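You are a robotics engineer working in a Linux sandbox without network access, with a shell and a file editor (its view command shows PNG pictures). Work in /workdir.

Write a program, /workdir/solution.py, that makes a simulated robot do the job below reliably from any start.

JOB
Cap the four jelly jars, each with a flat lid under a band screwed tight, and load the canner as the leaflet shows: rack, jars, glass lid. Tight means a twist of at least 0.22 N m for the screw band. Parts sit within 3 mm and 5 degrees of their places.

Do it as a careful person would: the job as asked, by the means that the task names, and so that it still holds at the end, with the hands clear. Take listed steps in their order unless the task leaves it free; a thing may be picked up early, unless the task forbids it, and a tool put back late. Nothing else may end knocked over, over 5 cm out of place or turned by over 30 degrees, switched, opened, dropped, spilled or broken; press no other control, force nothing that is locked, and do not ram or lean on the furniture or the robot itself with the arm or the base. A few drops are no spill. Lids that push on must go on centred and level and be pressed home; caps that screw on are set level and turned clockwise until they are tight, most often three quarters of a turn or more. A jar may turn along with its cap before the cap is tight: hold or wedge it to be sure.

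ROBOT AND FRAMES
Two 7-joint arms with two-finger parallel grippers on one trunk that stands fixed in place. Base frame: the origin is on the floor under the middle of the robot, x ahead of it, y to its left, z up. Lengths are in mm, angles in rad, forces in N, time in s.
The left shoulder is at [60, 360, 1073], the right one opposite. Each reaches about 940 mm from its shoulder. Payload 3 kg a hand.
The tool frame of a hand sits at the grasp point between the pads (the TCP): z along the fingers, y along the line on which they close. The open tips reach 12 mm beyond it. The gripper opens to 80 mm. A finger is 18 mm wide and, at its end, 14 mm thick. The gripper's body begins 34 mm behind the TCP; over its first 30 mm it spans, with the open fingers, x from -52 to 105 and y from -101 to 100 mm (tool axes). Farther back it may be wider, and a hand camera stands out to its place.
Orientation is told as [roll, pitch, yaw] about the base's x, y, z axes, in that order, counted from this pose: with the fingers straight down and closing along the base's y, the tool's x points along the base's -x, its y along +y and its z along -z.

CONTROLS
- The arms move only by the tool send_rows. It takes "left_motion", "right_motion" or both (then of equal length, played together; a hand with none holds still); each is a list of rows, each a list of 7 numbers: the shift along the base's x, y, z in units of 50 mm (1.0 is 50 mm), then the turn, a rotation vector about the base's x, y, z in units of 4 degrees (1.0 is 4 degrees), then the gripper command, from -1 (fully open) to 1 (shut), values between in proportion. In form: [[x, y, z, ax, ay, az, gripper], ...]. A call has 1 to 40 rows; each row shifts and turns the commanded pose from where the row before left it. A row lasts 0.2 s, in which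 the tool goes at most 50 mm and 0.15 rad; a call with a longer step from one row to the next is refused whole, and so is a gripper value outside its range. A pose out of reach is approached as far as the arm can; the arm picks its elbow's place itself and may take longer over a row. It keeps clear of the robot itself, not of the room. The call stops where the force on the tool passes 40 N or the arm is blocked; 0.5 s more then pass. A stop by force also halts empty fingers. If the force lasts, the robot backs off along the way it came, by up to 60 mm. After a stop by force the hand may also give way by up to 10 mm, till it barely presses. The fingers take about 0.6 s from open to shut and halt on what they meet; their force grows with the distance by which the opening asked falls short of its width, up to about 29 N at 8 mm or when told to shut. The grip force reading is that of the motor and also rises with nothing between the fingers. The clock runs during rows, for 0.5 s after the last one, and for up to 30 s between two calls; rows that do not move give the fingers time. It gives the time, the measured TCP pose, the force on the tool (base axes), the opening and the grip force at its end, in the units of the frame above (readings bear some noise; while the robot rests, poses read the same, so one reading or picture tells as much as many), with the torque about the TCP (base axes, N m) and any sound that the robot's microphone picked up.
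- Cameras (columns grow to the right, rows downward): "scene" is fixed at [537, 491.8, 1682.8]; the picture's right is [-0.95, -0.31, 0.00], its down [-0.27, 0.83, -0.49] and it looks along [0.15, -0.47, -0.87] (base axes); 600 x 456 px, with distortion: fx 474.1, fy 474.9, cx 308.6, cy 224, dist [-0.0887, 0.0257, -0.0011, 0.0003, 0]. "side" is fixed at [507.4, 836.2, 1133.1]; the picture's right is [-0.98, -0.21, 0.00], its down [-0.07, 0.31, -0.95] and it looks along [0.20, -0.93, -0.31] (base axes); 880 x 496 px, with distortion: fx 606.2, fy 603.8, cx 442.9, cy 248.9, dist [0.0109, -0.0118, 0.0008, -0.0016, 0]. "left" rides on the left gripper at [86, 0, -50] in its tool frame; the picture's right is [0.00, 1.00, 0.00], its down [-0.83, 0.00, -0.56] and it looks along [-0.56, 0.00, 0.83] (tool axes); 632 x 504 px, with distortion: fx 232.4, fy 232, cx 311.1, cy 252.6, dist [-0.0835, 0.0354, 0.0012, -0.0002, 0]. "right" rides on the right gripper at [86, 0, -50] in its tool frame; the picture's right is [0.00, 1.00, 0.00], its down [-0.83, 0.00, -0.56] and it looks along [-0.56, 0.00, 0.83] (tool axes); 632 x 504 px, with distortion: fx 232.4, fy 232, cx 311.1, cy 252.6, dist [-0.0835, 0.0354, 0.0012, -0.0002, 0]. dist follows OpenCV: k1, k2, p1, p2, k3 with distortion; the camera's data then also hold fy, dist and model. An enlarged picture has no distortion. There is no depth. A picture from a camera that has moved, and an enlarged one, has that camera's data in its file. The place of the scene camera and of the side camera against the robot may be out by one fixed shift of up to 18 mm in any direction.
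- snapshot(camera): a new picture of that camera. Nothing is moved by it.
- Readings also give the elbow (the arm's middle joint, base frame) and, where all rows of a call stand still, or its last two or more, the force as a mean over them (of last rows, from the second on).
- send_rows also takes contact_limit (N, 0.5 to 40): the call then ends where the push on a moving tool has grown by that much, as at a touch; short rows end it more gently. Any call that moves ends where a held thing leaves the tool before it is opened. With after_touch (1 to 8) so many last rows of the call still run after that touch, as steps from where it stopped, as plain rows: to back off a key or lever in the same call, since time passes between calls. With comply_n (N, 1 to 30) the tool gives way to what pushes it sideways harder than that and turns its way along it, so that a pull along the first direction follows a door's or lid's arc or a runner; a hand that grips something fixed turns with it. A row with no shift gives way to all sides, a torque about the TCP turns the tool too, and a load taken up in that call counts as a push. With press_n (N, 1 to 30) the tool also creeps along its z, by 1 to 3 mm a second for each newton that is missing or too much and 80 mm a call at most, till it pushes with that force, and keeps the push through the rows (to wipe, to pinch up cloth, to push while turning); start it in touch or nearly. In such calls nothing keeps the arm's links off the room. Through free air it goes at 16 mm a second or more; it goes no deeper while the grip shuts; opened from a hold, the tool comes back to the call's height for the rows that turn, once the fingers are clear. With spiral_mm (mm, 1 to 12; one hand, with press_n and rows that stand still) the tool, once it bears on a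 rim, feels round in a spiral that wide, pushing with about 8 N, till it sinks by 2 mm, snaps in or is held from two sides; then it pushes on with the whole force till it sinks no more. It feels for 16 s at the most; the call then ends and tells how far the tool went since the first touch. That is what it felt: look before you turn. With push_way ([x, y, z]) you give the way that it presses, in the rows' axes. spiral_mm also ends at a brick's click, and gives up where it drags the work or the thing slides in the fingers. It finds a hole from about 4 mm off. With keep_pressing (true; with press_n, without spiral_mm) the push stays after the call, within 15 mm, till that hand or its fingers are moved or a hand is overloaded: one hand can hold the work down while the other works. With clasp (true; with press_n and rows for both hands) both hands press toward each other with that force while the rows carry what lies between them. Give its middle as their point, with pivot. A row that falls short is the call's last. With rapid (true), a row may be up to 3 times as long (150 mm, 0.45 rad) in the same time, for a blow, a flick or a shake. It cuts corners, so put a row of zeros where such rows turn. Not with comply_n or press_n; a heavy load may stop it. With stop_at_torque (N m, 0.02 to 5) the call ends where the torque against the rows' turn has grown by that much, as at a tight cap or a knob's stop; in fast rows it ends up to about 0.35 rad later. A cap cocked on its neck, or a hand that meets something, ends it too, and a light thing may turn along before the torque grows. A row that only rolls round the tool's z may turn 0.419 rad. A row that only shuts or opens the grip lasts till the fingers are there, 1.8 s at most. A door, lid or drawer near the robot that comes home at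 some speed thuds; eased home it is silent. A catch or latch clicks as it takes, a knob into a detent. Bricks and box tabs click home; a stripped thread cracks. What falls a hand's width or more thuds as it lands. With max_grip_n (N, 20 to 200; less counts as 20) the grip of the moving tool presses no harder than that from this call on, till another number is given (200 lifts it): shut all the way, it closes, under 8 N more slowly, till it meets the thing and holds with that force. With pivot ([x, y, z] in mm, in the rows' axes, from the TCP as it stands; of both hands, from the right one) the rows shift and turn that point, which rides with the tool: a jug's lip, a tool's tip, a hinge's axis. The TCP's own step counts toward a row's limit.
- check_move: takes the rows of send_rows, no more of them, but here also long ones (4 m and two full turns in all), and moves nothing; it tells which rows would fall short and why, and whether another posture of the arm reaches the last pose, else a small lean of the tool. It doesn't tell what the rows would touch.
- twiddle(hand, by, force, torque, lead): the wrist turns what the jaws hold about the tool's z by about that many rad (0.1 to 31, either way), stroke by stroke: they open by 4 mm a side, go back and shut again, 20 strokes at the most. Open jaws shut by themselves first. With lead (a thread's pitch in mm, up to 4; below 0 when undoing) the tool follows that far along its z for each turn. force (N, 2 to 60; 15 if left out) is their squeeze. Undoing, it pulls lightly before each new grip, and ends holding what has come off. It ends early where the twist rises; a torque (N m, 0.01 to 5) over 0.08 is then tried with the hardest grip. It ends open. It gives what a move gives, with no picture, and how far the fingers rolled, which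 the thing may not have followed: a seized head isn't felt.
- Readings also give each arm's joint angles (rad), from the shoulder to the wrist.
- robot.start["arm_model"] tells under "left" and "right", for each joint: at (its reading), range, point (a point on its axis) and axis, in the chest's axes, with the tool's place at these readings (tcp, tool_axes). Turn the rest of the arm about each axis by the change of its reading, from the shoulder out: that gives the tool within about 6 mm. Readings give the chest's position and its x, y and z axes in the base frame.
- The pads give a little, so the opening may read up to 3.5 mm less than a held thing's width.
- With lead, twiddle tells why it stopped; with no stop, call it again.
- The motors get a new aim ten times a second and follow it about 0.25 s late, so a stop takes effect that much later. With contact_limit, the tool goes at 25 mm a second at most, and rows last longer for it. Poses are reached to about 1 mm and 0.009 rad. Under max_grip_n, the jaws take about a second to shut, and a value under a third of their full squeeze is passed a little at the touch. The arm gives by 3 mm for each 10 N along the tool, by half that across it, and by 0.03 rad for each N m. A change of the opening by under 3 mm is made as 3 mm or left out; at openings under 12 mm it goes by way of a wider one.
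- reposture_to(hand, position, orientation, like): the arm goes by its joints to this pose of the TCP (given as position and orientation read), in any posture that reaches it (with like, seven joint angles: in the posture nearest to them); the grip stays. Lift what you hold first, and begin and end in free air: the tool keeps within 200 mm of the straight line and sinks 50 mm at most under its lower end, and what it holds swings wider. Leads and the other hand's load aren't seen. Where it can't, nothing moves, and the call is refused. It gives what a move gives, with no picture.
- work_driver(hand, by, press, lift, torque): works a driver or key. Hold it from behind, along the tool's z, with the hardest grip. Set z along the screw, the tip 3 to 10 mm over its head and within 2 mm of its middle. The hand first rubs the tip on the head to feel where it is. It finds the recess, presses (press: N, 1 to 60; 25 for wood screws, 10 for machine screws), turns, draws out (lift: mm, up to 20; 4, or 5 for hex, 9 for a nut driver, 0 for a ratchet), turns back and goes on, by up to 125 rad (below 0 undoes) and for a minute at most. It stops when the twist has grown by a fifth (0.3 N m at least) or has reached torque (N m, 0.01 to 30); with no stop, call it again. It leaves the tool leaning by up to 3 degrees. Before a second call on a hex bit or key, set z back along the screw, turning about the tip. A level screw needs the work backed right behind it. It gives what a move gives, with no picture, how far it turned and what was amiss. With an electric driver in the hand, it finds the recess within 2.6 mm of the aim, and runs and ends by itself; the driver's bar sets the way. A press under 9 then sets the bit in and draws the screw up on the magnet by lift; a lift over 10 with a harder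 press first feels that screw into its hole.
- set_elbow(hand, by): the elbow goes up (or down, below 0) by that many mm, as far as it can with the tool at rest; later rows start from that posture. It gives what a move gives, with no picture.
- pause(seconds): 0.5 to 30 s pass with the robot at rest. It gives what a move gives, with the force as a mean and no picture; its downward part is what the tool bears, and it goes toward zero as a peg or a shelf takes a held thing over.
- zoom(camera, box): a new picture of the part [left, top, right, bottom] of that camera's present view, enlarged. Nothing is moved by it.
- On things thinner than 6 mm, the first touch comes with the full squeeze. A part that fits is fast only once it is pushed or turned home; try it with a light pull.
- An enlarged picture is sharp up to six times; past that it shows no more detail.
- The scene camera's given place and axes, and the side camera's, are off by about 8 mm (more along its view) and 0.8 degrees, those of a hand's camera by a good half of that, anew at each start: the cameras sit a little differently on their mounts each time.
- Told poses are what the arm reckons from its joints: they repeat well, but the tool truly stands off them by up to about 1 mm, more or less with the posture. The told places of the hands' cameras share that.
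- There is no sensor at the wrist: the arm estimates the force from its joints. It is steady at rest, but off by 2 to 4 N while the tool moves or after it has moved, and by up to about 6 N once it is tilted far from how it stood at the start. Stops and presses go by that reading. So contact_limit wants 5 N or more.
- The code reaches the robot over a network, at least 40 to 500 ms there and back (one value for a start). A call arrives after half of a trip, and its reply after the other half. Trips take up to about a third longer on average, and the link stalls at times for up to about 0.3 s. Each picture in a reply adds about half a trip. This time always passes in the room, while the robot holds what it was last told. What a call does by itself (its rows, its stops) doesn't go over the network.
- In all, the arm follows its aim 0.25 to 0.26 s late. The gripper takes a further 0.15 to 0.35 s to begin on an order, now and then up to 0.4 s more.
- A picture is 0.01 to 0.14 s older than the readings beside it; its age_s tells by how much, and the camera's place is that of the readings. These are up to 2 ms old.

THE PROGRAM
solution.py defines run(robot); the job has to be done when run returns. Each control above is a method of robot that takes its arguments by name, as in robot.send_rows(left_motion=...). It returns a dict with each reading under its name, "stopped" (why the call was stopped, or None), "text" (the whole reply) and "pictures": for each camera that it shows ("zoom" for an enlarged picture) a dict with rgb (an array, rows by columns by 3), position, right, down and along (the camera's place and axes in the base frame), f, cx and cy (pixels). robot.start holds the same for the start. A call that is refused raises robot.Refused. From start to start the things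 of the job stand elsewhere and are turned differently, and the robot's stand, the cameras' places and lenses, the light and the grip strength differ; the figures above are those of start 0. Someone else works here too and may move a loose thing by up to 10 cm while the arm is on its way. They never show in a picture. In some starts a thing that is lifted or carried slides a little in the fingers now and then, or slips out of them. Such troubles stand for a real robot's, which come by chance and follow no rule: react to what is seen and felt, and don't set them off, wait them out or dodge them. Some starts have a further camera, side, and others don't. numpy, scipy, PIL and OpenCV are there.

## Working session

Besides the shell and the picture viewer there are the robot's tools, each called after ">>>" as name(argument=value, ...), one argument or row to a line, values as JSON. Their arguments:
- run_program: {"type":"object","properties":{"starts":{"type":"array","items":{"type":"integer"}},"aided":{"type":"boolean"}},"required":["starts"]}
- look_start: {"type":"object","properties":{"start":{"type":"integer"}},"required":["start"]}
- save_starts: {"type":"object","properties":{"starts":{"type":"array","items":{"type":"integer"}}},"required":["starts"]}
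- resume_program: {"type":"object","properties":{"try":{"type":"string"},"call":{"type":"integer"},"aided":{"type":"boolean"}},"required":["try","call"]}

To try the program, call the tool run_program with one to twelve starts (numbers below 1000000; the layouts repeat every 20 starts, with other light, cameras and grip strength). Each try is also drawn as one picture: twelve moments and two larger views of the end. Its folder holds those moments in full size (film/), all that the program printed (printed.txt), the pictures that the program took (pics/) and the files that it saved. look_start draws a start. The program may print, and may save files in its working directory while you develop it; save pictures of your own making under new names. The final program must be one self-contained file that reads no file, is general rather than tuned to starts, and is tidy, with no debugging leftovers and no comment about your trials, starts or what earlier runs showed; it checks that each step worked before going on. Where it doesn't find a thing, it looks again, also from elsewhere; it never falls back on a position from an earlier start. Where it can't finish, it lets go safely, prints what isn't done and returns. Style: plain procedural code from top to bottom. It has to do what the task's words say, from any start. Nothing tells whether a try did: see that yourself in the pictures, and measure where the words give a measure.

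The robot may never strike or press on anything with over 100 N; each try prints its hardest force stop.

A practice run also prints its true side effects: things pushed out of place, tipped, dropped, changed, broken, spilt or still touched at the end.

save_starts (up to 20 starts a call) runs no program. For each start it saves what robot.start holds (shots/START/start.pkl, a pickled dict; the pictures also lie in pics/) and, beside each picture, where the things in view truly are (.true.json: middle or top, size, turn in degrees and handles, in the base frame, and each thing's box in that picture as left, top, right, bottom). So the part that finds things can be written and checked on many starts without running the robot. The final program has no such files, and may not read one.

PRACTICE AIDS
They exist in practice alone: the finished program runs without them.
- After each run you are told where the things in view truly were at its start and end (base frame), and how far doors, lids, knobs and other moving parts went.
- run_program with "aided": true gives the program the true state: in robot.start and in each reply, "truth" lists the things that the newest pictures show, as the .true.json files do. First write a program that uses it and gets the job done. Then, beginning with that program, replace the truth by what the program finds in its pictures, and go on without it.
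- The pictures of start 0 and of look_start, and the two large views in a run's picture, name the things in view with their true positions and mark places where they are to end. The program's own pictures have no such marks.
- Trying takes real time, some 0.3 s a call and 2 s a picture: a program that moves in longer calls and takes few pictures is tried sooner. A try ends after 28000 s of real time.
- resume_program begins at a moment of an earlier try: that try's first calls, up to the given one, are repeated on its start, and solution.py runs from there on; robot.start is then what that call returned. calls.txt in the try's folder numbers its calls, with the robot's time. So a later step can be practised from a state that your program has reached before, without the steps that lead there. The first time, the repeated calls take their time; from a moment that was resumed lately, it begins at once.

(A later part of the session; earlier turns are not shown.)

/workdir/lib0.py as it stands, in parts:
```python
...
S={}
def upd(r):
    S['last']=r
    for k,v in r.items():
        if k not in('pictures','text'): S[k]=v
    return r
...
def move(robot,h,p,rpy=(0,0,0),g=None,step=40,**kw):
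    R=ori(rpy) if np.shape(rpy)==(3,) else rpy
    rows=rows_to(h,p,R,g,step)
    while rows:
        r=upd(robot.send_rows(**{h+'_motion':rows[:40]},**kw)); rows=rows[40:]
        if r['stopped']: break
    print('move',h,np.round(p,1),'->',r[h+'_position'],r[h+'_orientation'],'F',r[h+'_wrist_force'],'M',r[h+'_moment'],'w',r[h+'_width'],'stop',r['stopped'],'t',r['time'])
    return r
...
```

View /workdir/v/a.png

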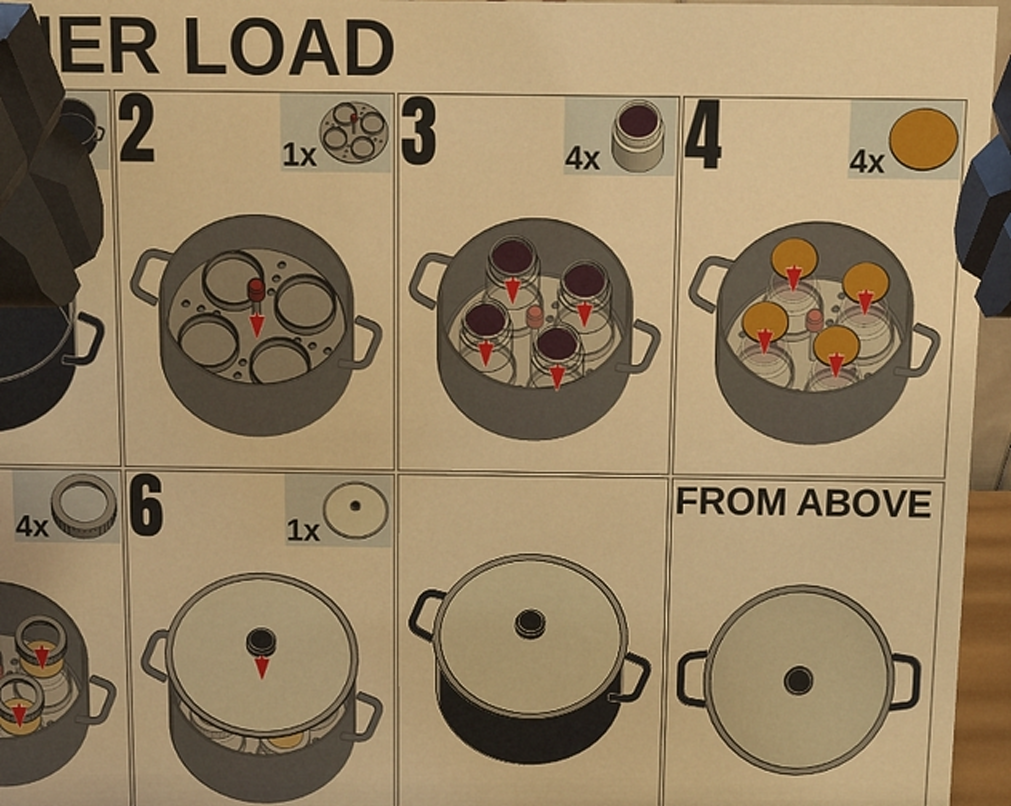

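View /workdir/v/b.png

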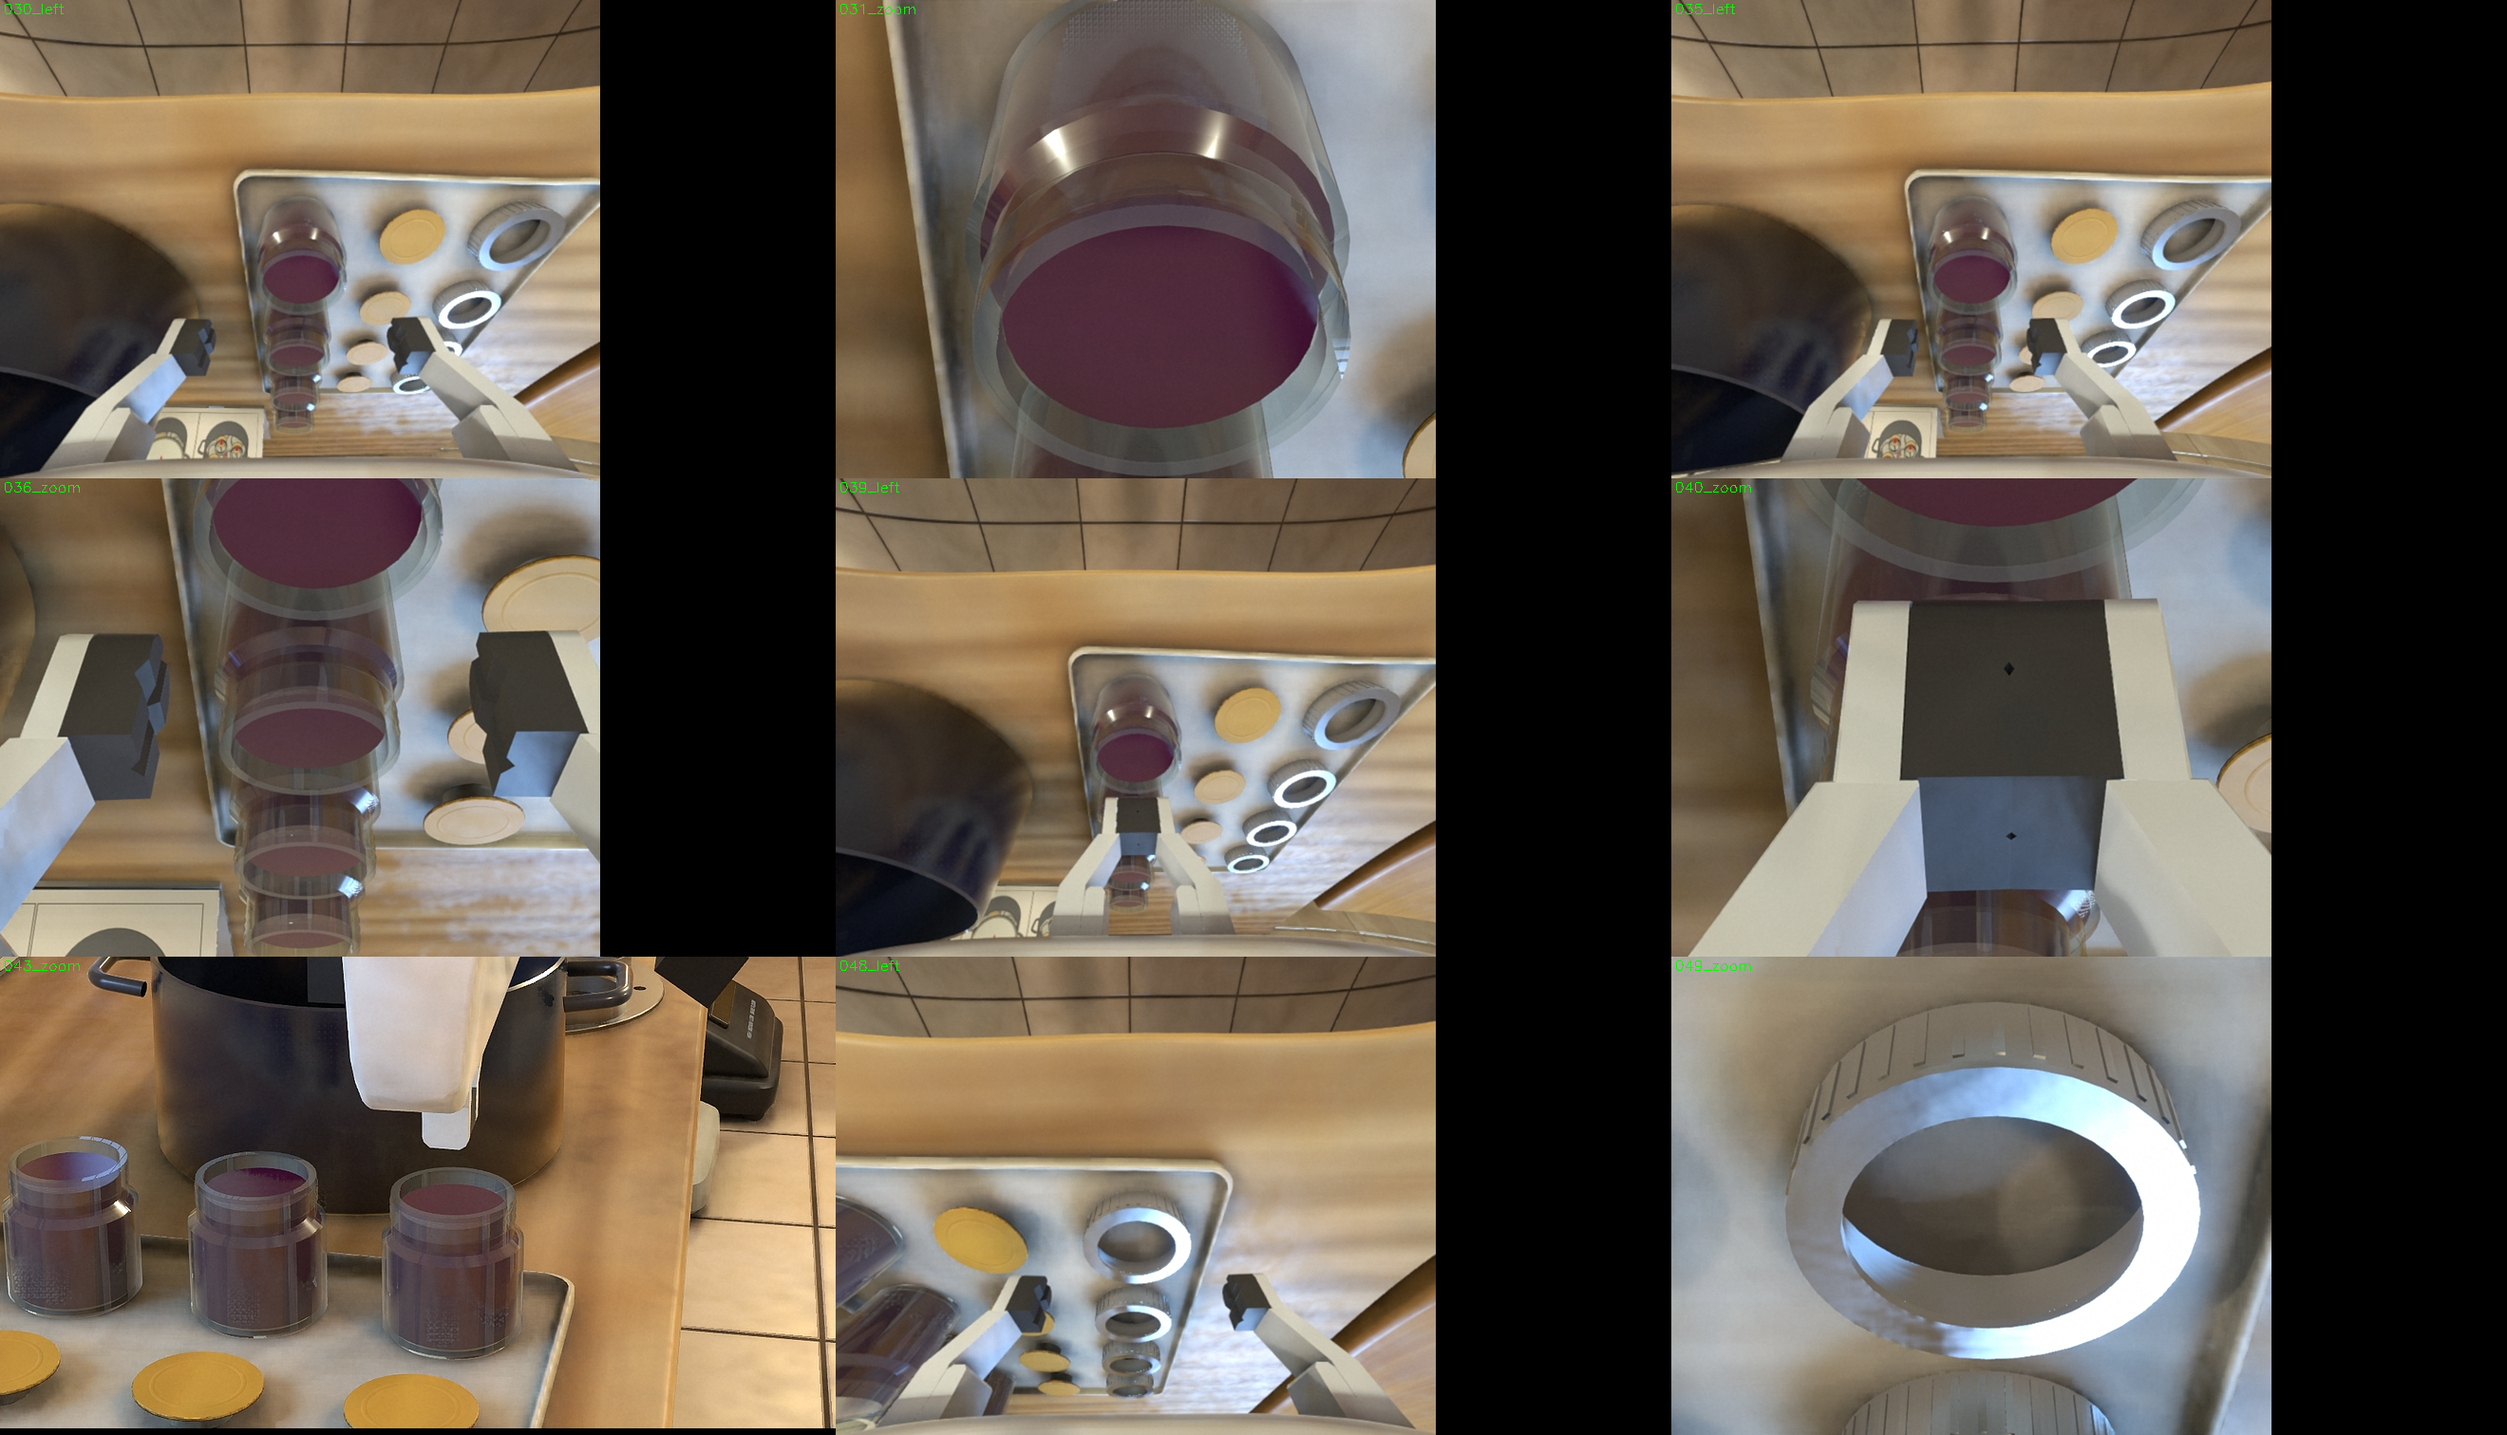

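```bash
cd /workdir; cat > geo.py <<'E'
import numpy as np, cv2, pickle
from scipy.spatial.transform import Rotation as Rot
from scipy.optimize import least_squares
from scipy import ndimage as ndi
def fix(c,e):
    c=dict(c); A=np.c_[c['right'],c['down'],c['along']]
    A=Rot.from_matrix(A).as_matrix()
    c['position']=c['position']+A@e[:3]
    A=A@Rot.from_rotvec(np.array(e[3:6])*0.01).as_matrix()
    c['right'],c['down'],c['along']=A.T
    return c
def proj(c,P):
    P=np.asarray(P,float)-c['position']
    d=P@c['along']
    x=P@c['right']/d; y=P@c['down']/d
    if 'dist' in c:
        k1,k2,p1,p2,k3=c['dist']; r2=x*x+y*y; f=1+k1*r2+k2*r2*r2+k3*r2**3
        x,y=x*f+2*p1*x*y+p2*(r2+2*x*x), y*f+p1*(r2+2*y*y)+2*p2*x*y
    return np.stack([c['f']*x+c['cx'],c.get('fy',c['f'])*y+c['cy']],-1)
def rays(c,uv):
    uv=np.asarray(uv,float).reshape(-1,1,2)
    K=np.array([[c['f'],0,c['cx']],[0,c.get('fy',c['f']),c['cy']],[0,0,1]])
    n=cv2.undistortPoints(uv,K,np.array(c.get('dist',np.zeros(5)),float)).reshape(-1,2)
    return n[:,:1]*c['right']+n[:,1:]*c['down']+c['along']
def back(c,uv,z):
    d=rays(c,uv); return c['position']+d*((z-c['position'][2])/d[:,2])[:,None]
def rect(c,ctr,half,res):
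    g=np.arange(-half,half+1e-6,res)
    X,Y=np.meshgrid(g,g,indexing='ij')
    P=np.stack([ctr[0]+X,ctr[1]+Y,ctr[2]+0*X],-1)
    uv=proj(c,P).astype(np.float32)
    return cv2.remap(c['rgb'],uv[...,0],uv[...,1],cv2.INTER_LINEAR)
def ring(ctr,r,n=120):
    a=np.arange(n)*2*np.pi/n
    return np.c_[ctr[0]+r*np.cos(a),ctr[1]+r*np.sin(a),ctr[2]+0*a]
def draw(c,rings,k=2):
    im=cv2.resize(np.ascontiguousarray(c['rgb'][...,::-1]),None,fx=k,fy=k,interpolation=cv2.INTER_CUBIC)
    for ctr,r in rings:
        for u,v in proj(c,ring(ctr,r,72)):
            cv2.circle(im,(int((u+.5)*k*16-8),int((v+.5)*k*16-8)),14,(0,255,0),-1,cv2.LINE_AA,4)
    return im
def edges(c,ctr,r,w,n=90):
    a=np.arange(n)*2*np.pi/n
    t=np.linspace(-w,w,41)
    P=np.stack([ctr[0]+(r+t)*np.cos(a)[:,None],ctr[1]+(r+t)*np.sin(a)[:,None],ctr[2]+np.zeros((n,41))],-1)
    uv=proj(c,P).astype(np.float32)
    I=cv2.remap(cv2.GaussianBlur(c['rgb'].astype(np.float32),(0,0),0.7),uv[...,0],uv[...,1],cv2.INTER_CUBIC,borderValue=(np.nan,)*3)
    g=np.linalg.norm(np.gradient(I,axis=1),axis=2)
    ok=np.isfinite(g).all(1); g=np.nan_to_num(g)
    k=g[:,1:-1].argmax(1)+1; i=np.arange(n)
    s=0.5*(g[i,k-1]-g[i,k+1])/np.minimum(g[i,k-1]-2*g[i,k]+g[i,k+1],-1e-6)
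    s=np.clip(s,-.5,.5)
    out=uv[i,k]+s[:,None]*(uv[i,k+1]-uv[i,k-1])/2
    return out[ok&(k>1)&(k<39)]
E
cat > t1.py <<'E'
from geo import *
L=pickle.load(open('runs/003_start0/log.pkl','rb'))
V=[c for t,h,p,c in L if t=='calz']
lids=np.array([[621,255,766.],[701,253,766],[781,250,766],[861,248,766]])
x=np.r_[np.zeros(6),lids[:,:2].ravel(),766,24.5]
for w in (8,5,3,1.5,1.5):
    E=[[edges(fix(c,x[:6]),np.r_[x[6+2*j:8+2*j],x[14]],x[15],w) for j in range(4)] for c in V]
    def res(x,sep=False):
        o=[]
        for c,e in zip(V,E):
            c=fix(c,x[:6])
            for j in range(4):
                if len(e[j])<60: o.append(np.zeros(0)); continue
                P=back(c,e[j],x[14]); o.append(np.linalg.norm(P[:,:2]-x[6+2*j:8+2*j],axis=1)-x[15])
        return o if sep else np.concatenate(o)
    x=least_squares(res,x,loss='cauchy',f_scale=w/5).x
    print(x.round(2),np.median(abs(res(x))))
for c,e in zip(V,E):
    c=fix(c,x[:6]); o=[]
    for j in range(4):
        if len(e[j])<60: continue
        P=back(c,e[j],x[14])
        y=least_squares(lambda y:np.linalg.norm(P[:,:2]-x[6+2*j:8+2*j]-y[:2],axis=1)-y[2],[0,0,24],loss='cauchy',f_scale=.3).x
        o.append(y.round(2).tolist())
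    print(o)
np.save('cal0.npy',x)
ims=[draw(fix(c,x[:6]),[(np.r_[x[6+2*j:8+2*j],x[14]],x[15]) for j in range(4)],1) for c in V]
cv2.imwrite('v/a.png',np.vstack([np.hstack(ims[:3]),np.hstack(ims[3:])]))
E
python3 t1.py
```

```text
[-3.3100e+00 -2.4500e+00  2.2000e+00  7.6000e-01  4.8000e-01  3.0000e-01
  6.3291e+02  2.6551e+02  7.0145e+02  2.5232e+02  7.8120e+02  2.5070e+02
  8.6097e+02  2.4905e+02  7.6553e+02  2.4150e+01] 0.10692035003126676
[-3.25000e+00 -2.17000e+00  2.38000e+00  8.60000e-01  4.50000e-01
  3.10000e-01 -5.13315e+03 -5.77225e+03  7.01490e+02  2.52330e+02
  7.81060e+02  2.50700e+02  8.60690e+02  2.49060e+02  7.65780e+02
  2.40900e+01] 0.11752767529483599
[-3.18000e+00 -2.26000e+00  2.34000e+00  8.50000e-01  4.10000e-01
  3.30000e-01 -7.32978e+03  3.93904e+03  7.01460e+02  2.52340e+02
  7.81070e+02  2.50690e+02  8.60750e+02  2.49020e+02  7.65690e+02
  2.41100e+01] 0.1335965107591477
[-3.180000e+00 -2.300000e+00  2.320000e+00  8.400000e-01  4.100000e-01
  3.600000e-01 -3.781448e+04  4.716397e+04  7.014500e+02  2.523400e+02
  7.811000e+02  2.506900e+02  8.608000e+02  2.490000e+02  7.656100e+02
  2.412000e+01] 0.14830109197838226
[-3.1700000e+00 -2.2600000e+00  2.3600000e+00  8.5000000e-01
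  4.0000000e-01  3.6000000e-01  7.3879621e+05 -3.2357358e+05
  7.0145000e+02  2.5236000e+02  7.8106000e+02  2.5069000e+02
  8.6075000e+02  2.4897000e+02  7.6565000e+02  2.4110000e+01] 0.14832611770892612
[[-0.03, -0.04, 24.13], [-0.0, -0.09, 24.17], [0.05, -0.08, 24.12]]
[[-0.02, 0.17, 24.07], [0.05, 0.11, 24.05], [-0.05, 0.12, 23.99]]
[[0.07, 0.0, 24.06], [0.08, 0.04, 24.15], [0.18, 0.11, 24.16]]
[[-0.04, 0.09, 24.13], [-0.05, 0.08, 24.13]]
[[-0.0, -0.13, 24.09], [0.02, -0.13, 24.09], [-0.09, -0.11, 24.09]]
[[-0.0, -0.1, 24.12], [-0.09, -0.05, 24.1]]
```

View /workdir/v/a.png

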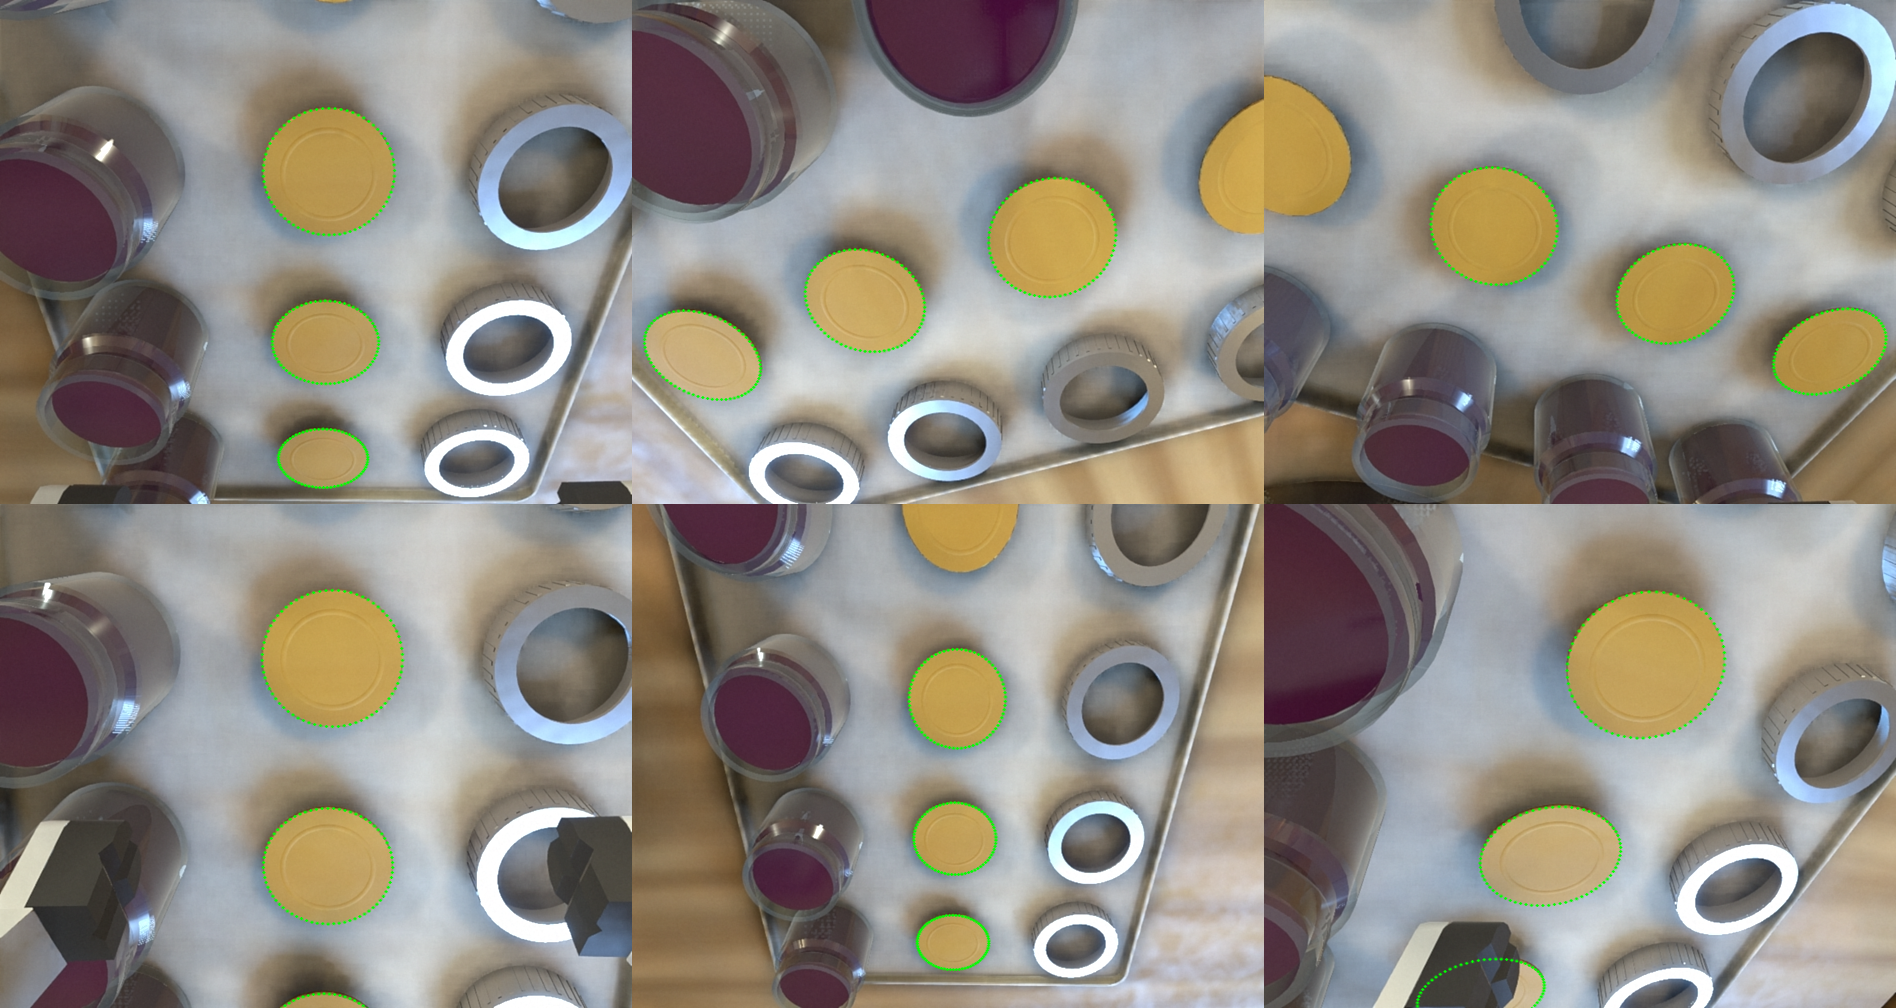

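```bash
cd /workdir; cat > t2.py <<'E'
from geo import *
np.set_printoptions(suppress=True,linewidth=150)
L=pickle.load(open('runs/003_start0/log.pkl','rb'))
x=np.load('cal0.npy')
V=[fix(c,x[:6]) for t,h,p,c in L if t in('calz','jarz','bandz')]
def multi(p0,ws=(2,1.2,.8,.8),V=V,minn=45):
    y=np.array(p0,float)
    for w in ws:
        E=[edges(c,y[:3],y[3],w) for c in V]
        def res(y): return np.concatenate([np.linalg.norm(back(c,e,y[2])[:,:2]-y[:2],axis=1)-y[3] for c,e in zip(V,E) if len(e)>minn])
        y=least_squares(res,y,loss='cauchy',f_scale=w/5).x
    return y.round(2),np.median(abs(res(y))).round(2),sum(len(e)>minn for e in E)
for p in ([779,167.6,808,21],[699,169.5,808,21],[779,167.6,814,24],[784,333.5,768,20],[784,333.5,768,27.5],[704,335.5,768,20],[704,335.5,768,27.5]):
    print(p,multi(p))
c=V[6]
ims=[cv2.resize(rect(c,[619.5,171,z],36,.125)[...,::-1],(576,576)) for z in (814,808,754)]
for im in ims:
    for r in (20,24,28): cv2.ellipse(im,(288,288),(r*8,r*8),0,0,20,(0,255,0)); cv2.ellipse(im,(288,288),(r*8,r*8),0,90,110,(0,255,0)); cv2.ellipse(im,(288,288),(r*8,r*8),0,180,200,(0,255,0)); cv2.ellipse(im,(288,288),(r*8,r*8),0,270,290,(0,255,0))
cv2.imwrite('v/a.png',np.hstack(ims))
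E
python3 t2.py
```

```text
[779, 167.6, 808, 21] (array([779.34, 168.05, 807.62,  21.08]), np.float64(0.19), 3)
[699, 169.5, 808, 21] (array([699.93, 169.4 , 807.14,  21.09]), np.float64(0.2), 3)
[779, 167.6, 814, 24] (array([779.26, 168.02, 813.7 ,  24.17]), np.float64(0.15), 3)
[784, 333.5, 768, 20] (array([782.93, 333.37, 767.93,  20.09]), np.float64(0.14), 6)
[784, 333.5, 768, 27.5] (array([783.15, 333.45, 767.88,  27.91]), np.float64(0.16), 6)
[704, 335.5, 768, 20] (array([703.22, 335.03, 767.91,  20.27]), np.float64(0.13), 5)
[704, 335.5, 768, 27.5] (array([703.29, 335.02, 768.05,  27.75]), np.float64(0.14), 5)
```

View /workdir/v/a.png

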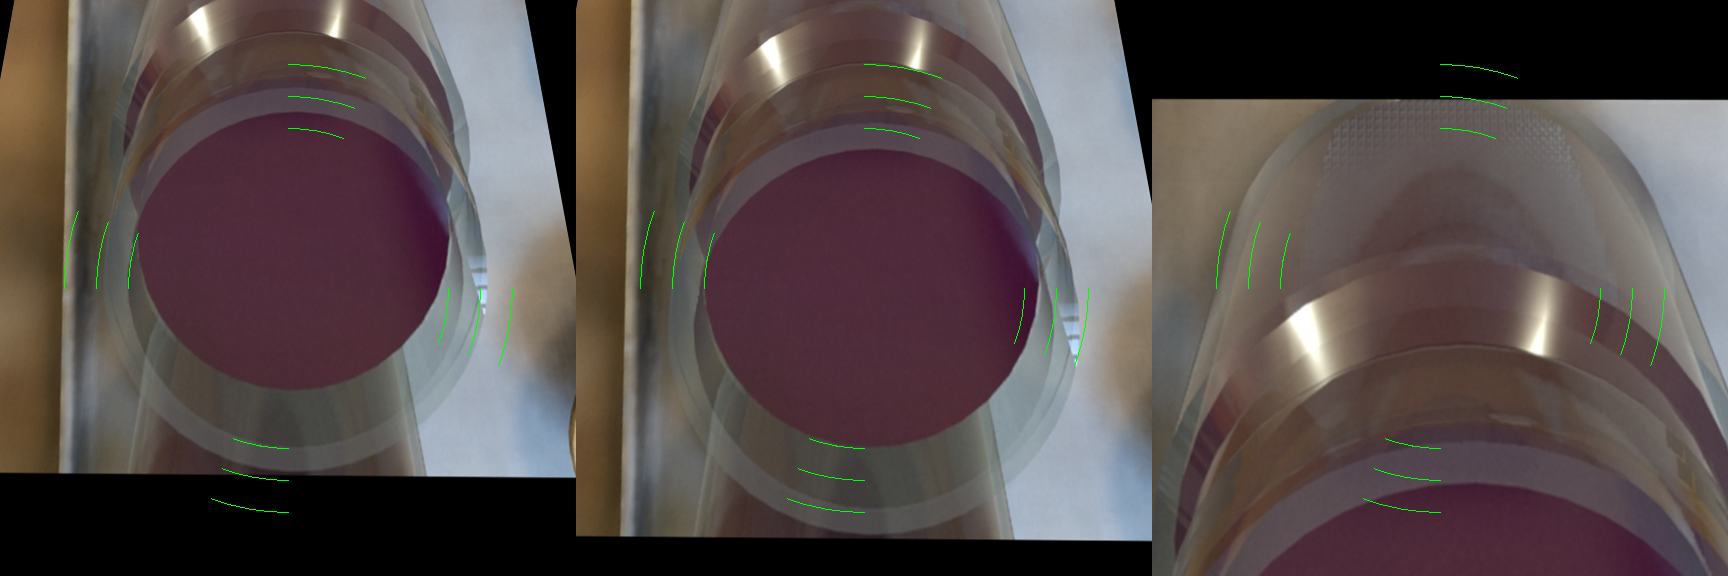

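```bash
cd /workdir; cat lib0.py > solution.py; cat >> solution.py <<'E'
def raw(robot,h,rows,tag='',**kw):
    r=upd(robot.send_rows(**{h+'_motion':rows},**kw))
    print(tag,r[h+'_position'],r[h+'_orientation'],'F',r[h+'_wrist_force'],'M',r[h+'_moment'],'w',r[h+'_width'],r[h+'_gripper_force'],'stop',r['stopped'],'t',r['time'])
    return r
def run(robot):
    upd(robot.start)
    move(robot,'left',[701.4,252.4,850],(0,0,0))
    for i in range(3): raw(robot,'left',[[0,0,0,0,0,0,-1]],'zero')
    for i in range(5): raw(robot,'left',[[0.3/50,0,0,0,0,0,-1]],'x+.3')
    for i in range(5): raw(robot,'left',[[-0.3/50,0,0,0,0,0,-1]],'x-.3')
    for i in range(3): raw(robot,'left',[[0,1/50,0,0,0,0,-1]],'y+1')
    for i in range(3): raw(robot,'left',[[0,-1/50,0,0,0,0,-1]],'y-1')
    for i in range(2):
        raw(robot,'left',[[0,0,-10/50,0,0,0,-1]]*2,'z-20')
        raw(robot,'left',[[0,0,10/50,0,0,0,-1]]*2,'z+20')
    for i in range(2):
        raw(robot,'left',[[0,0,-10/50,0,0,0,-1]]*2+[[0,0,0,0,0,0,-1]]*3,'z-20 w')
        raw(robot,'left',[[0,0,10/50,0,0,0,-1]]*2+[[0,0,0,0,0,0,-1]]*3,'z+20 w')
    for i in range(2):
        raw(robot,'left',[[0,40/50,0,0,0,0,-1]]*2,'y+80')
        print(robot.pause(seconds=1)['left_position'])
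        raw(robot,'left',[[0,-40/50,0,0,0,0,-1]]*2,'y-80')
        print(robot.pause(seconds=1)['left_position'])
    for i in range(3): raw(robot,'left',[[0,0,0,0.05,0,0,-1]],'rx+.0035')
    for i in range(3): raw(robot,'left',[[0,0,0,-0.05,0,0,-1]],'rx-.0035')
    print(S['last']['text'])
E
```

```text
(no output)
```

>>> run_program(
  starts=[0],
)

```text
start 0: the program ran to its end; ended at 50 s after 42 calls; force stops 0; side effects: none; picture: runs/004_start0/film.png
truly, at the start (base frame, mm): enamel canner middle [697.0, -32.0, 800.0], turned 3.0 degrees; jar rack middle [650.0, -278.0, 792.0], turned -89.0 degrees; glass canner lid middle [840.0, -400.0, 771.0], turned -90.0 degrees; grape jelly jar middle [619.0, 172.0, 784.0], turned -92.0 degrees; flat jar lid middle [621.0, 255.0, 765.0], turned -92.0 degrees; grape jelly jar middle [699.0, 170.0, 784.0], turned -92.0 degrees; flat jar lid middle [701.0, 253.0, 765.0], turned -92.0 degrees; grape jelly jar middle [779.0, 167.0, 784.0], turned -92.0 degrees; flat jar lid middle [781.0, 250.0, 765.0], turned -92.0 degrees; grape jelly jar middle [859.0, 165.0, 784.0], turned -92.0 degrees; flat jar lid middle [861.0, 248.0, 765.0], turned -92.0 degrees; screw band middle [624.0, 338.0, 761.0], turned -92.0 degrees; screw band middle [704.0, 336.0, 761.0], turned -92.0 degrees; screw band middle [784.0, 333.0, 761.0], turned -92.0 degrees; screw band middle [864.0, 331.0, 761.0], turned -92.0 degrees; canning tray middle [741.0, 251.0, 756.0], turned -92.0 degrees
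truly, at the end (base frame, mm): enamel canner middle [697.0, -32.0, 800.0], turned 3.0 degrees; jar rack middle [650.0, -278.0, 792.0], turned -89.0 degrees; glass canner lid middle [840.0, -400.0, 771.0], turned -90.0 degrees; grape jelly jar middle [619.0, 172.0, 784.0], turned -92.0 degrees; flat jar lid middle [621.0, 255.0, 765.0], turned -92.0 degrees; grape jelly jar middle [699.0, 170.0, 784.0], turned -92.0 degrees; flat jar lid middle [701.0, 253.0, 765.0], turned -92.0 degrees; grape jelly jar middle [779.0, 167.0, 784.0], turned -92.0 degrees; flat jar lid middle [781.0, 250.0, 765.0], turned -92.0 degrees; grape jelly jar middle [859.0, 165.0, 784.0], turned -92.0 degrees; flat jar lid middle [861.0, 248.0, 765.0], turned -92.0 degrees; screw band middle [624.0, 338.0, 761.0], turned -92.0 degrees; screw band middle [704.0, 336.0, 761.0], turned -92.0 degrees; screw band middle [784.0, 333.0, 761.0], turned -92.0 degrees; screw band middle [864.0, 331.0, 761.0], turned -92.0 degrees; canning tray middle [741.0, 251.0, 756.0], turned -92.0 degrees
z-20 w [701.7, 252.1, 830.4] [0.0, 0.002, 0.0] F [0.1, -2.5, -0.1] M [0.26, 0.04, 0.14] w 80.0 0.0 stop None t 27.2
z+20 w [701.7, 252.1, 849.8] [0.0, 0.002, 0.0] F [-1.2, -0.5, -1.9] M [0.03, 0.0, -0.01] w 80.0 0.1 stop None t 29.0
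z-20 w [701.3, 252.0, 830.3] [0.0, 0.002, 0.0] F [-0.7, 0.0, 0.1] M [0.0, -0.01, 0.06] w 80.0 0.1 stop None t 30.7
z+20 w [701.4, 252.5, 849.9] [0.0, 0.002, 0.0] F [-0.9, -0.9, -0.8] M [0.16, -0.07, 0.02] w 80.0 0.0 stop None t 32.5
y+80 [701.1, 331.7, 850.2] [-0.004, 0.0, 0.0] F [0.0, -0.5, -1.0] M [0.05, -0.06, -0.13] w 80.0 0.0 stop None t 33.7
[701.1, 332.7, 850.2]
y-80 [701.1, 252.3, 849.6] [0.002, 0.002, 0.0] F [-0.2, 0.6, -2.0] M [-0.11, 0.1, -0.06] w 80.0 0.1 stop None t 36.6
[701.2, 252.1, 849.8]
y+80 [701.4, 332.3, 849.6] [-0.004, 0.0, -0.002] F [-1.5, -0.6, -0.2] M [0.11, -0.1, -0.01] w 80.0 0.0 stop None t 39.5
[701.5, 332.4, 849.5]
y-80 [700.8, 252.5, 849.7] [0.003, 0.002, 0.001] F [-1.1, 1.7, -0.4] M [-0.2, -0.11, 0.09] w 80.0 0.1 stop None t 42.4
[700.9, 252.0, 850.0]
rx+.0035 [700.9, 252.1, 850.0] [0.0, 0.002, 0.0] F [0.1, 0.6, 0.0] M [-0.1, -0.02, 0.1] w 80.0 0.1 stop None t 45.1
rx+.0035 [700.9, 252.1, 849.9] [0.008, 0.004, 0.0] F [0.0, -0.1, -0.4] M [-0.01, -0.02, 0.0] w 80.0 0.0 stop None t 46.0
rx+.0035 [700.9, 252.0, 850.0] [0.008, 0.004, 0.0] F [0.0, -0.2, -0.4] M [-0.01, -0.02, 0.01] w 80.0 0.0 stop None t 47.0
rx-.0035 [700.9, 252.0, 850.0] [0.008, 0.004, 0.0] F [0.0, -0.1, -0.5] M [-0.02, -0.01, 0.0] w 80.0 0.2 stop None t 47.9
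rx-.0035 [701.0, 252.1, 850.0] [0.0, 0.0, 0.0] F [0.3, 0.3, -0.4] M [-0.06, -0.01, 0.06] w 80.0 0.1 stop None t 48.9
rx-.0035 [700.9, 252.1, 850.0] [0.0, 0.002, 0.0] F [0.3, 0.3, -0.4] M [-0.06, -0.01, 0.06] w 80.0 0.0 stop None t 49.8
time: 49.8
left_position: [700.9, 252.1, 850.0]
left_orientation: [0.0, 0.002, 0.0]
left_wrist_force: [0.3, 0.3, -0.4]
left_moment: [-0.06, -0.01, 0.06]
left_width: 80.0
left_gripper_force: 0.0
left_joint angles: [0.105, 0.595, 0.066, 1.82, -0.056, 0.73, 0.201]
left_elbow: [302.8, 328.9, 1288.9]
right_position: [478.6, -78.7, 1054.7]
right_orientation: [0.0, 0.0, 0.002]
right_wrist_force: [-2.6, -0.6, -0.2]
right_moment: [0.09, -0.21, 0.1]
right_width: 80.0
right_gripper_force: 0.1
right_joint angles: [0.494, -0.112, 0.096, 2.243, 0.012, 1.009, 0.581]
right_elbow: [97.0, -331.0, 1395.8]
left joints allow a turn about the tool's z of: [4.363, -2.443]
chest position: [0.1, 0.3, 1072.9]
chest axes: [[1.0, 0.0, 0.0], [0.0, 1.0, 0.0], [0.0, 0.0, 1.0]]
```

```bash
cd /workdir; cat $(ls -d runs/* | tail -1)/printed.txt | head -42
```

```text
move left [701.4 252.4 850. ] -> [700.7, 251.9, 849.7] [0.002, 0.003, 0.0] F [-1.5, 0.2, 0.3] M [-0.09, -0.19, 0.05] w 80.0 stop None t 2.5
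zero [701.1, 252.9, 849.7] [0.0, 0.002, 0.0] F [-1.8, 0.1, -0.1] M [-0.08, -0.21, 0.06] w 80.0 0.1 stop None t 3.5
zero [701.1, 252.9, 849.6] [0.0, 0.002, 0.0] F [-1.8, 0.0, -0.1] M [-0.08, -0.21, 0.06] w 80.0 0.0 stop None t 4.4
zero [701.1, 252.9, 849.6] [0.0, 0.002, 0.0] F [-1.8, 0.2, -0.1] M [-0.09, -0.2, 0.06] w 80.0 0.0 stop None t 5.3
x+.3 [701.1, 252.9, 849.6] [0.0, 0.002, 0.0] F [-1.7, 0.1, -0.1] M [-0.08, -0.2, 0.05] w 80.0 0.1 stop None t 6.3
x+.3 [702.1, 252.9, 849.7] [0.0, 0.002, 0.0] F [-1.1, -0.2, -0.8] M [-0.08, -0.12, 0.02] w 80.0 0.1 stop None t 7.2
x+.3 [701.8, 252.6, 850.0] [0.0, 0.002, 0.0] F [-1.0, -0.1, -0.4] M [-0.07, -0.13, 0.02] w 80.0 0.1 stop None t 8.2
x+.3 [702.5, 252.1, 849.9] [0.0, 0.002, 0.0] F [-2.0, 0.0, 0.0] M [-0.03, -0.25, -0.02] w 80.0 0.0 stop None t 9.2
x+.3 [702.6, 252.3, 850.1] [0.0, 0.002, 0.0] F [-1.9, 0.0, 0.0] M [-0.03, -0.25, -0.03] w 80.0 0.0 stop None t 10.2
x-.3 [702.6, 252.3, 850.1] [0.0, 0.002, 0.0] F [-1.8, 0.0, 0.0] M [-0.03, -0.24, -0.03] w 80.0 0.0 stop None t 11.2
x-.3 [702.6, 252.3, 850.0] [0.0, 0.002, 0.0] F [-1.8, 0.0, 0.0] M [-0.03, -0.24, -0.02] w 80.0 0.0 stop None t 12.2
x-.3 [702.1, 252.3, 849.9] [0.0, 0.002, 0.0] F [-1.0, -0.2, 0.6] M [-0.04, -0.16, 0.01] w 80.0 0.0 stop None t 13.1
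x-.3 [701.7, 252.1, 849.9] [0.0, 0.002, 0.0] F [-1.2, -0.9, 0.3] M [0.06, -0.18, 0.03] w 80.0 0.0 stop None t 14.0
x-.3 [701.7, 252.1, 849.8] [0.0, 0.002, 0.0] F [-1.2, -0.8, 0.3] M [0.06, -0.18, 0.03] w 80.0 0.0 stop None t 15.0
y+1 [701.4, 253.2, 849.9] [0.0, 0.0, 0.0] F [-1.2, -1.3, 0.3] M [0.11, -0.19, 0.02] w 80.0 0.1 stop None t 15.9
y+1 [701.0, 254.2, 849.8] [0.0, 0.0, 0.0] F [-1.5, -1.6, -0.6] M [0.11, -0.2, 0.04] w 80.0 0.0 stop None t 16.9
y+1 [701.5, 255.5, 849.9] [0.0, 0.002, 0.0] F [-1.0, -1.1, -1.1] M [0.08, -0.15, 0.02] w 80.0 0.0 stop None t 17.8
y-1 [701.0, 253.8, 849.9] [0.0, 0.0, 0.0] F [-0.4, 0.5, 0.4] M [-0.06, -0.07, -0.02] w 80.0 0.1 stop None t 18.8
y-1 [701.2, 253.0, 849.9] [0.0, 0.002, 0.0] F [-0.9, 0.6, 0.0] M [-0.05, -0.12, -0.02] w 80.0 0.1 stop None t 19.7
y-1 [701.6, 252.1, 849.7] [0.0, 0.002, 0.0] F [-0.9, 0.1, -0.1] M [0.04, -0.2, -0.03] w 80.0 0.0 stop None t 20.7
z-20 [701.6, 252.0, 829.5] [0.0, 0.002, 0.0] F [-1.3, -0.5, 1.9] M [-0.03, -0.09, 0.1] w 80.0 0.0 stop None t 21.9
z+20 [701.4, 252.3, 849.9] [0.0, 0.002, 0.0] F [-0.3, 0.3, -1.2] M [-0.05, 0.08, -0.02] w 80.0 0.0 stop None t 23.0
z-20 [701.7, 252.1, 830.2] [0.0, 0.002, 0.0] F [-0.5, -1.3, 0.3] M [0.07, 0.0, 0.05] w 80.0 0.2 stop None t 24.2
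z+20 [701.5, 252.1, 849.7] [0.0, 0.002, 0.0] F [-1.8, -0.2, -1.4] M [0.1, -0.14, -0.03] w 80.0 0.1 stop None t 25.5
z-20 w [701.7, 252.1, 830.4] [0.0, 0.002, 0.0] F [0.1, -2.5, -0.1] M [0.26, 0.04, 0.14] w 80.0 0.0 stop None t 27.2
z+20 w [701.7, 252.1, 849.8] [0.0, 0.002, 0.0] F [-1.2, -0.5, -1.9] M [0.03, 0.0, -0.01] w 80.0 0.1 stop None t 29.0
z-20 w [701.3, 252.0, 830.3] [0.0, 0.002, 0.0] F [-0.7, 0.0, 0.1] M [0.0, -0.01, 0.06] w 80.0 0.1 stop None t 30.7
z+20 w [701.4, 252.5, 849.9] [0.0, 0.002, 0.0] F [-0.9, -0.9, -0.8] M [0.16, -0.07, 0.02] w 80.0 0.0 stop None t 32.5
y+80 [701.1, 331.7, 850.2] [-0.004, 0.0, 0.0] F [0.0, -0.5, -1.0] M [0.05, -0.06, -0.13] w 80.0 0.0 stop None t 33.7
[701.1, 332.7, 850.2]
y-80 [701.1, 252.3, 849.6] [0.002, 0.002, 0.0] F [-0.2, 0.6, -2.0] M [-0.11, 0.1, -0.06] w 80.0 0.1 stop None t 36.6
[701.2, 252.1, 849.8]
y+80 [701.4, 332.3, 849.6] [-0.004, 0.0, -0.002] F [-1.5, -0.6, -0.2] M [0.11, -0.1, -0.01] w 80.0 0.0 stop None t 39.5
[701.5, 332.4, 849.5]
y-80 [700.8, 252.5, 849.7] [0.003, 0.002, 0.001] F [-1.1, 1.7, -0.4] M [-0.2, -0.11, 0.09] w 80.0 0.1 stop None t 42.4
[700.9, 252.0, 850.0]
rx+.0035 [700.9, 252.1, 850.0] [0.0, 0.002, 0.0] F [0.1, 0.6, 0.0] M [-0.1, -0.02, 0.1] w 80.0 0.1 stop None t 45.1
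rx+.0035 [700.9, 252.1, 849.9] [0.008, 0.004, 0.0] F [0.0, -0.1, -0.4] M [-0.01, -0.02, 0.0] w 80.0 0.0 stop None t 46.0
rx+.0035 [700.9, 252.0, 850.0] [0.008, 0.004, 0.0] F [0.0, -0.2, -0.4] M [-0.01, -0.02, 0.01] w 80.0 0.0 stop None t 47.0
rx-.0035 [700.9, 252.0, 850.0] [0.008, 0.004, 0.0] F [0.0, -0.1, -0.5] M [-0.02, -0.01, 0.0] w 80.0 0.2 stop None t 47.9
rx-.0035 [701.0, 252.1, 850.0] [0.0, 0.0, 0.0] F [0.3, 0.3, -0.4] M [-0.06, -0.01, 0.06] w 80.0 0.1 stop None t 48.9
rx-.0035 [700.9, 252.1, 850.0] [0.0, 0.002, 0.0] F [0.3, 0.3, -0.4] M [-0.06, -0.01, 0.06] w 80.0 0.0 stop None t 49.8
```

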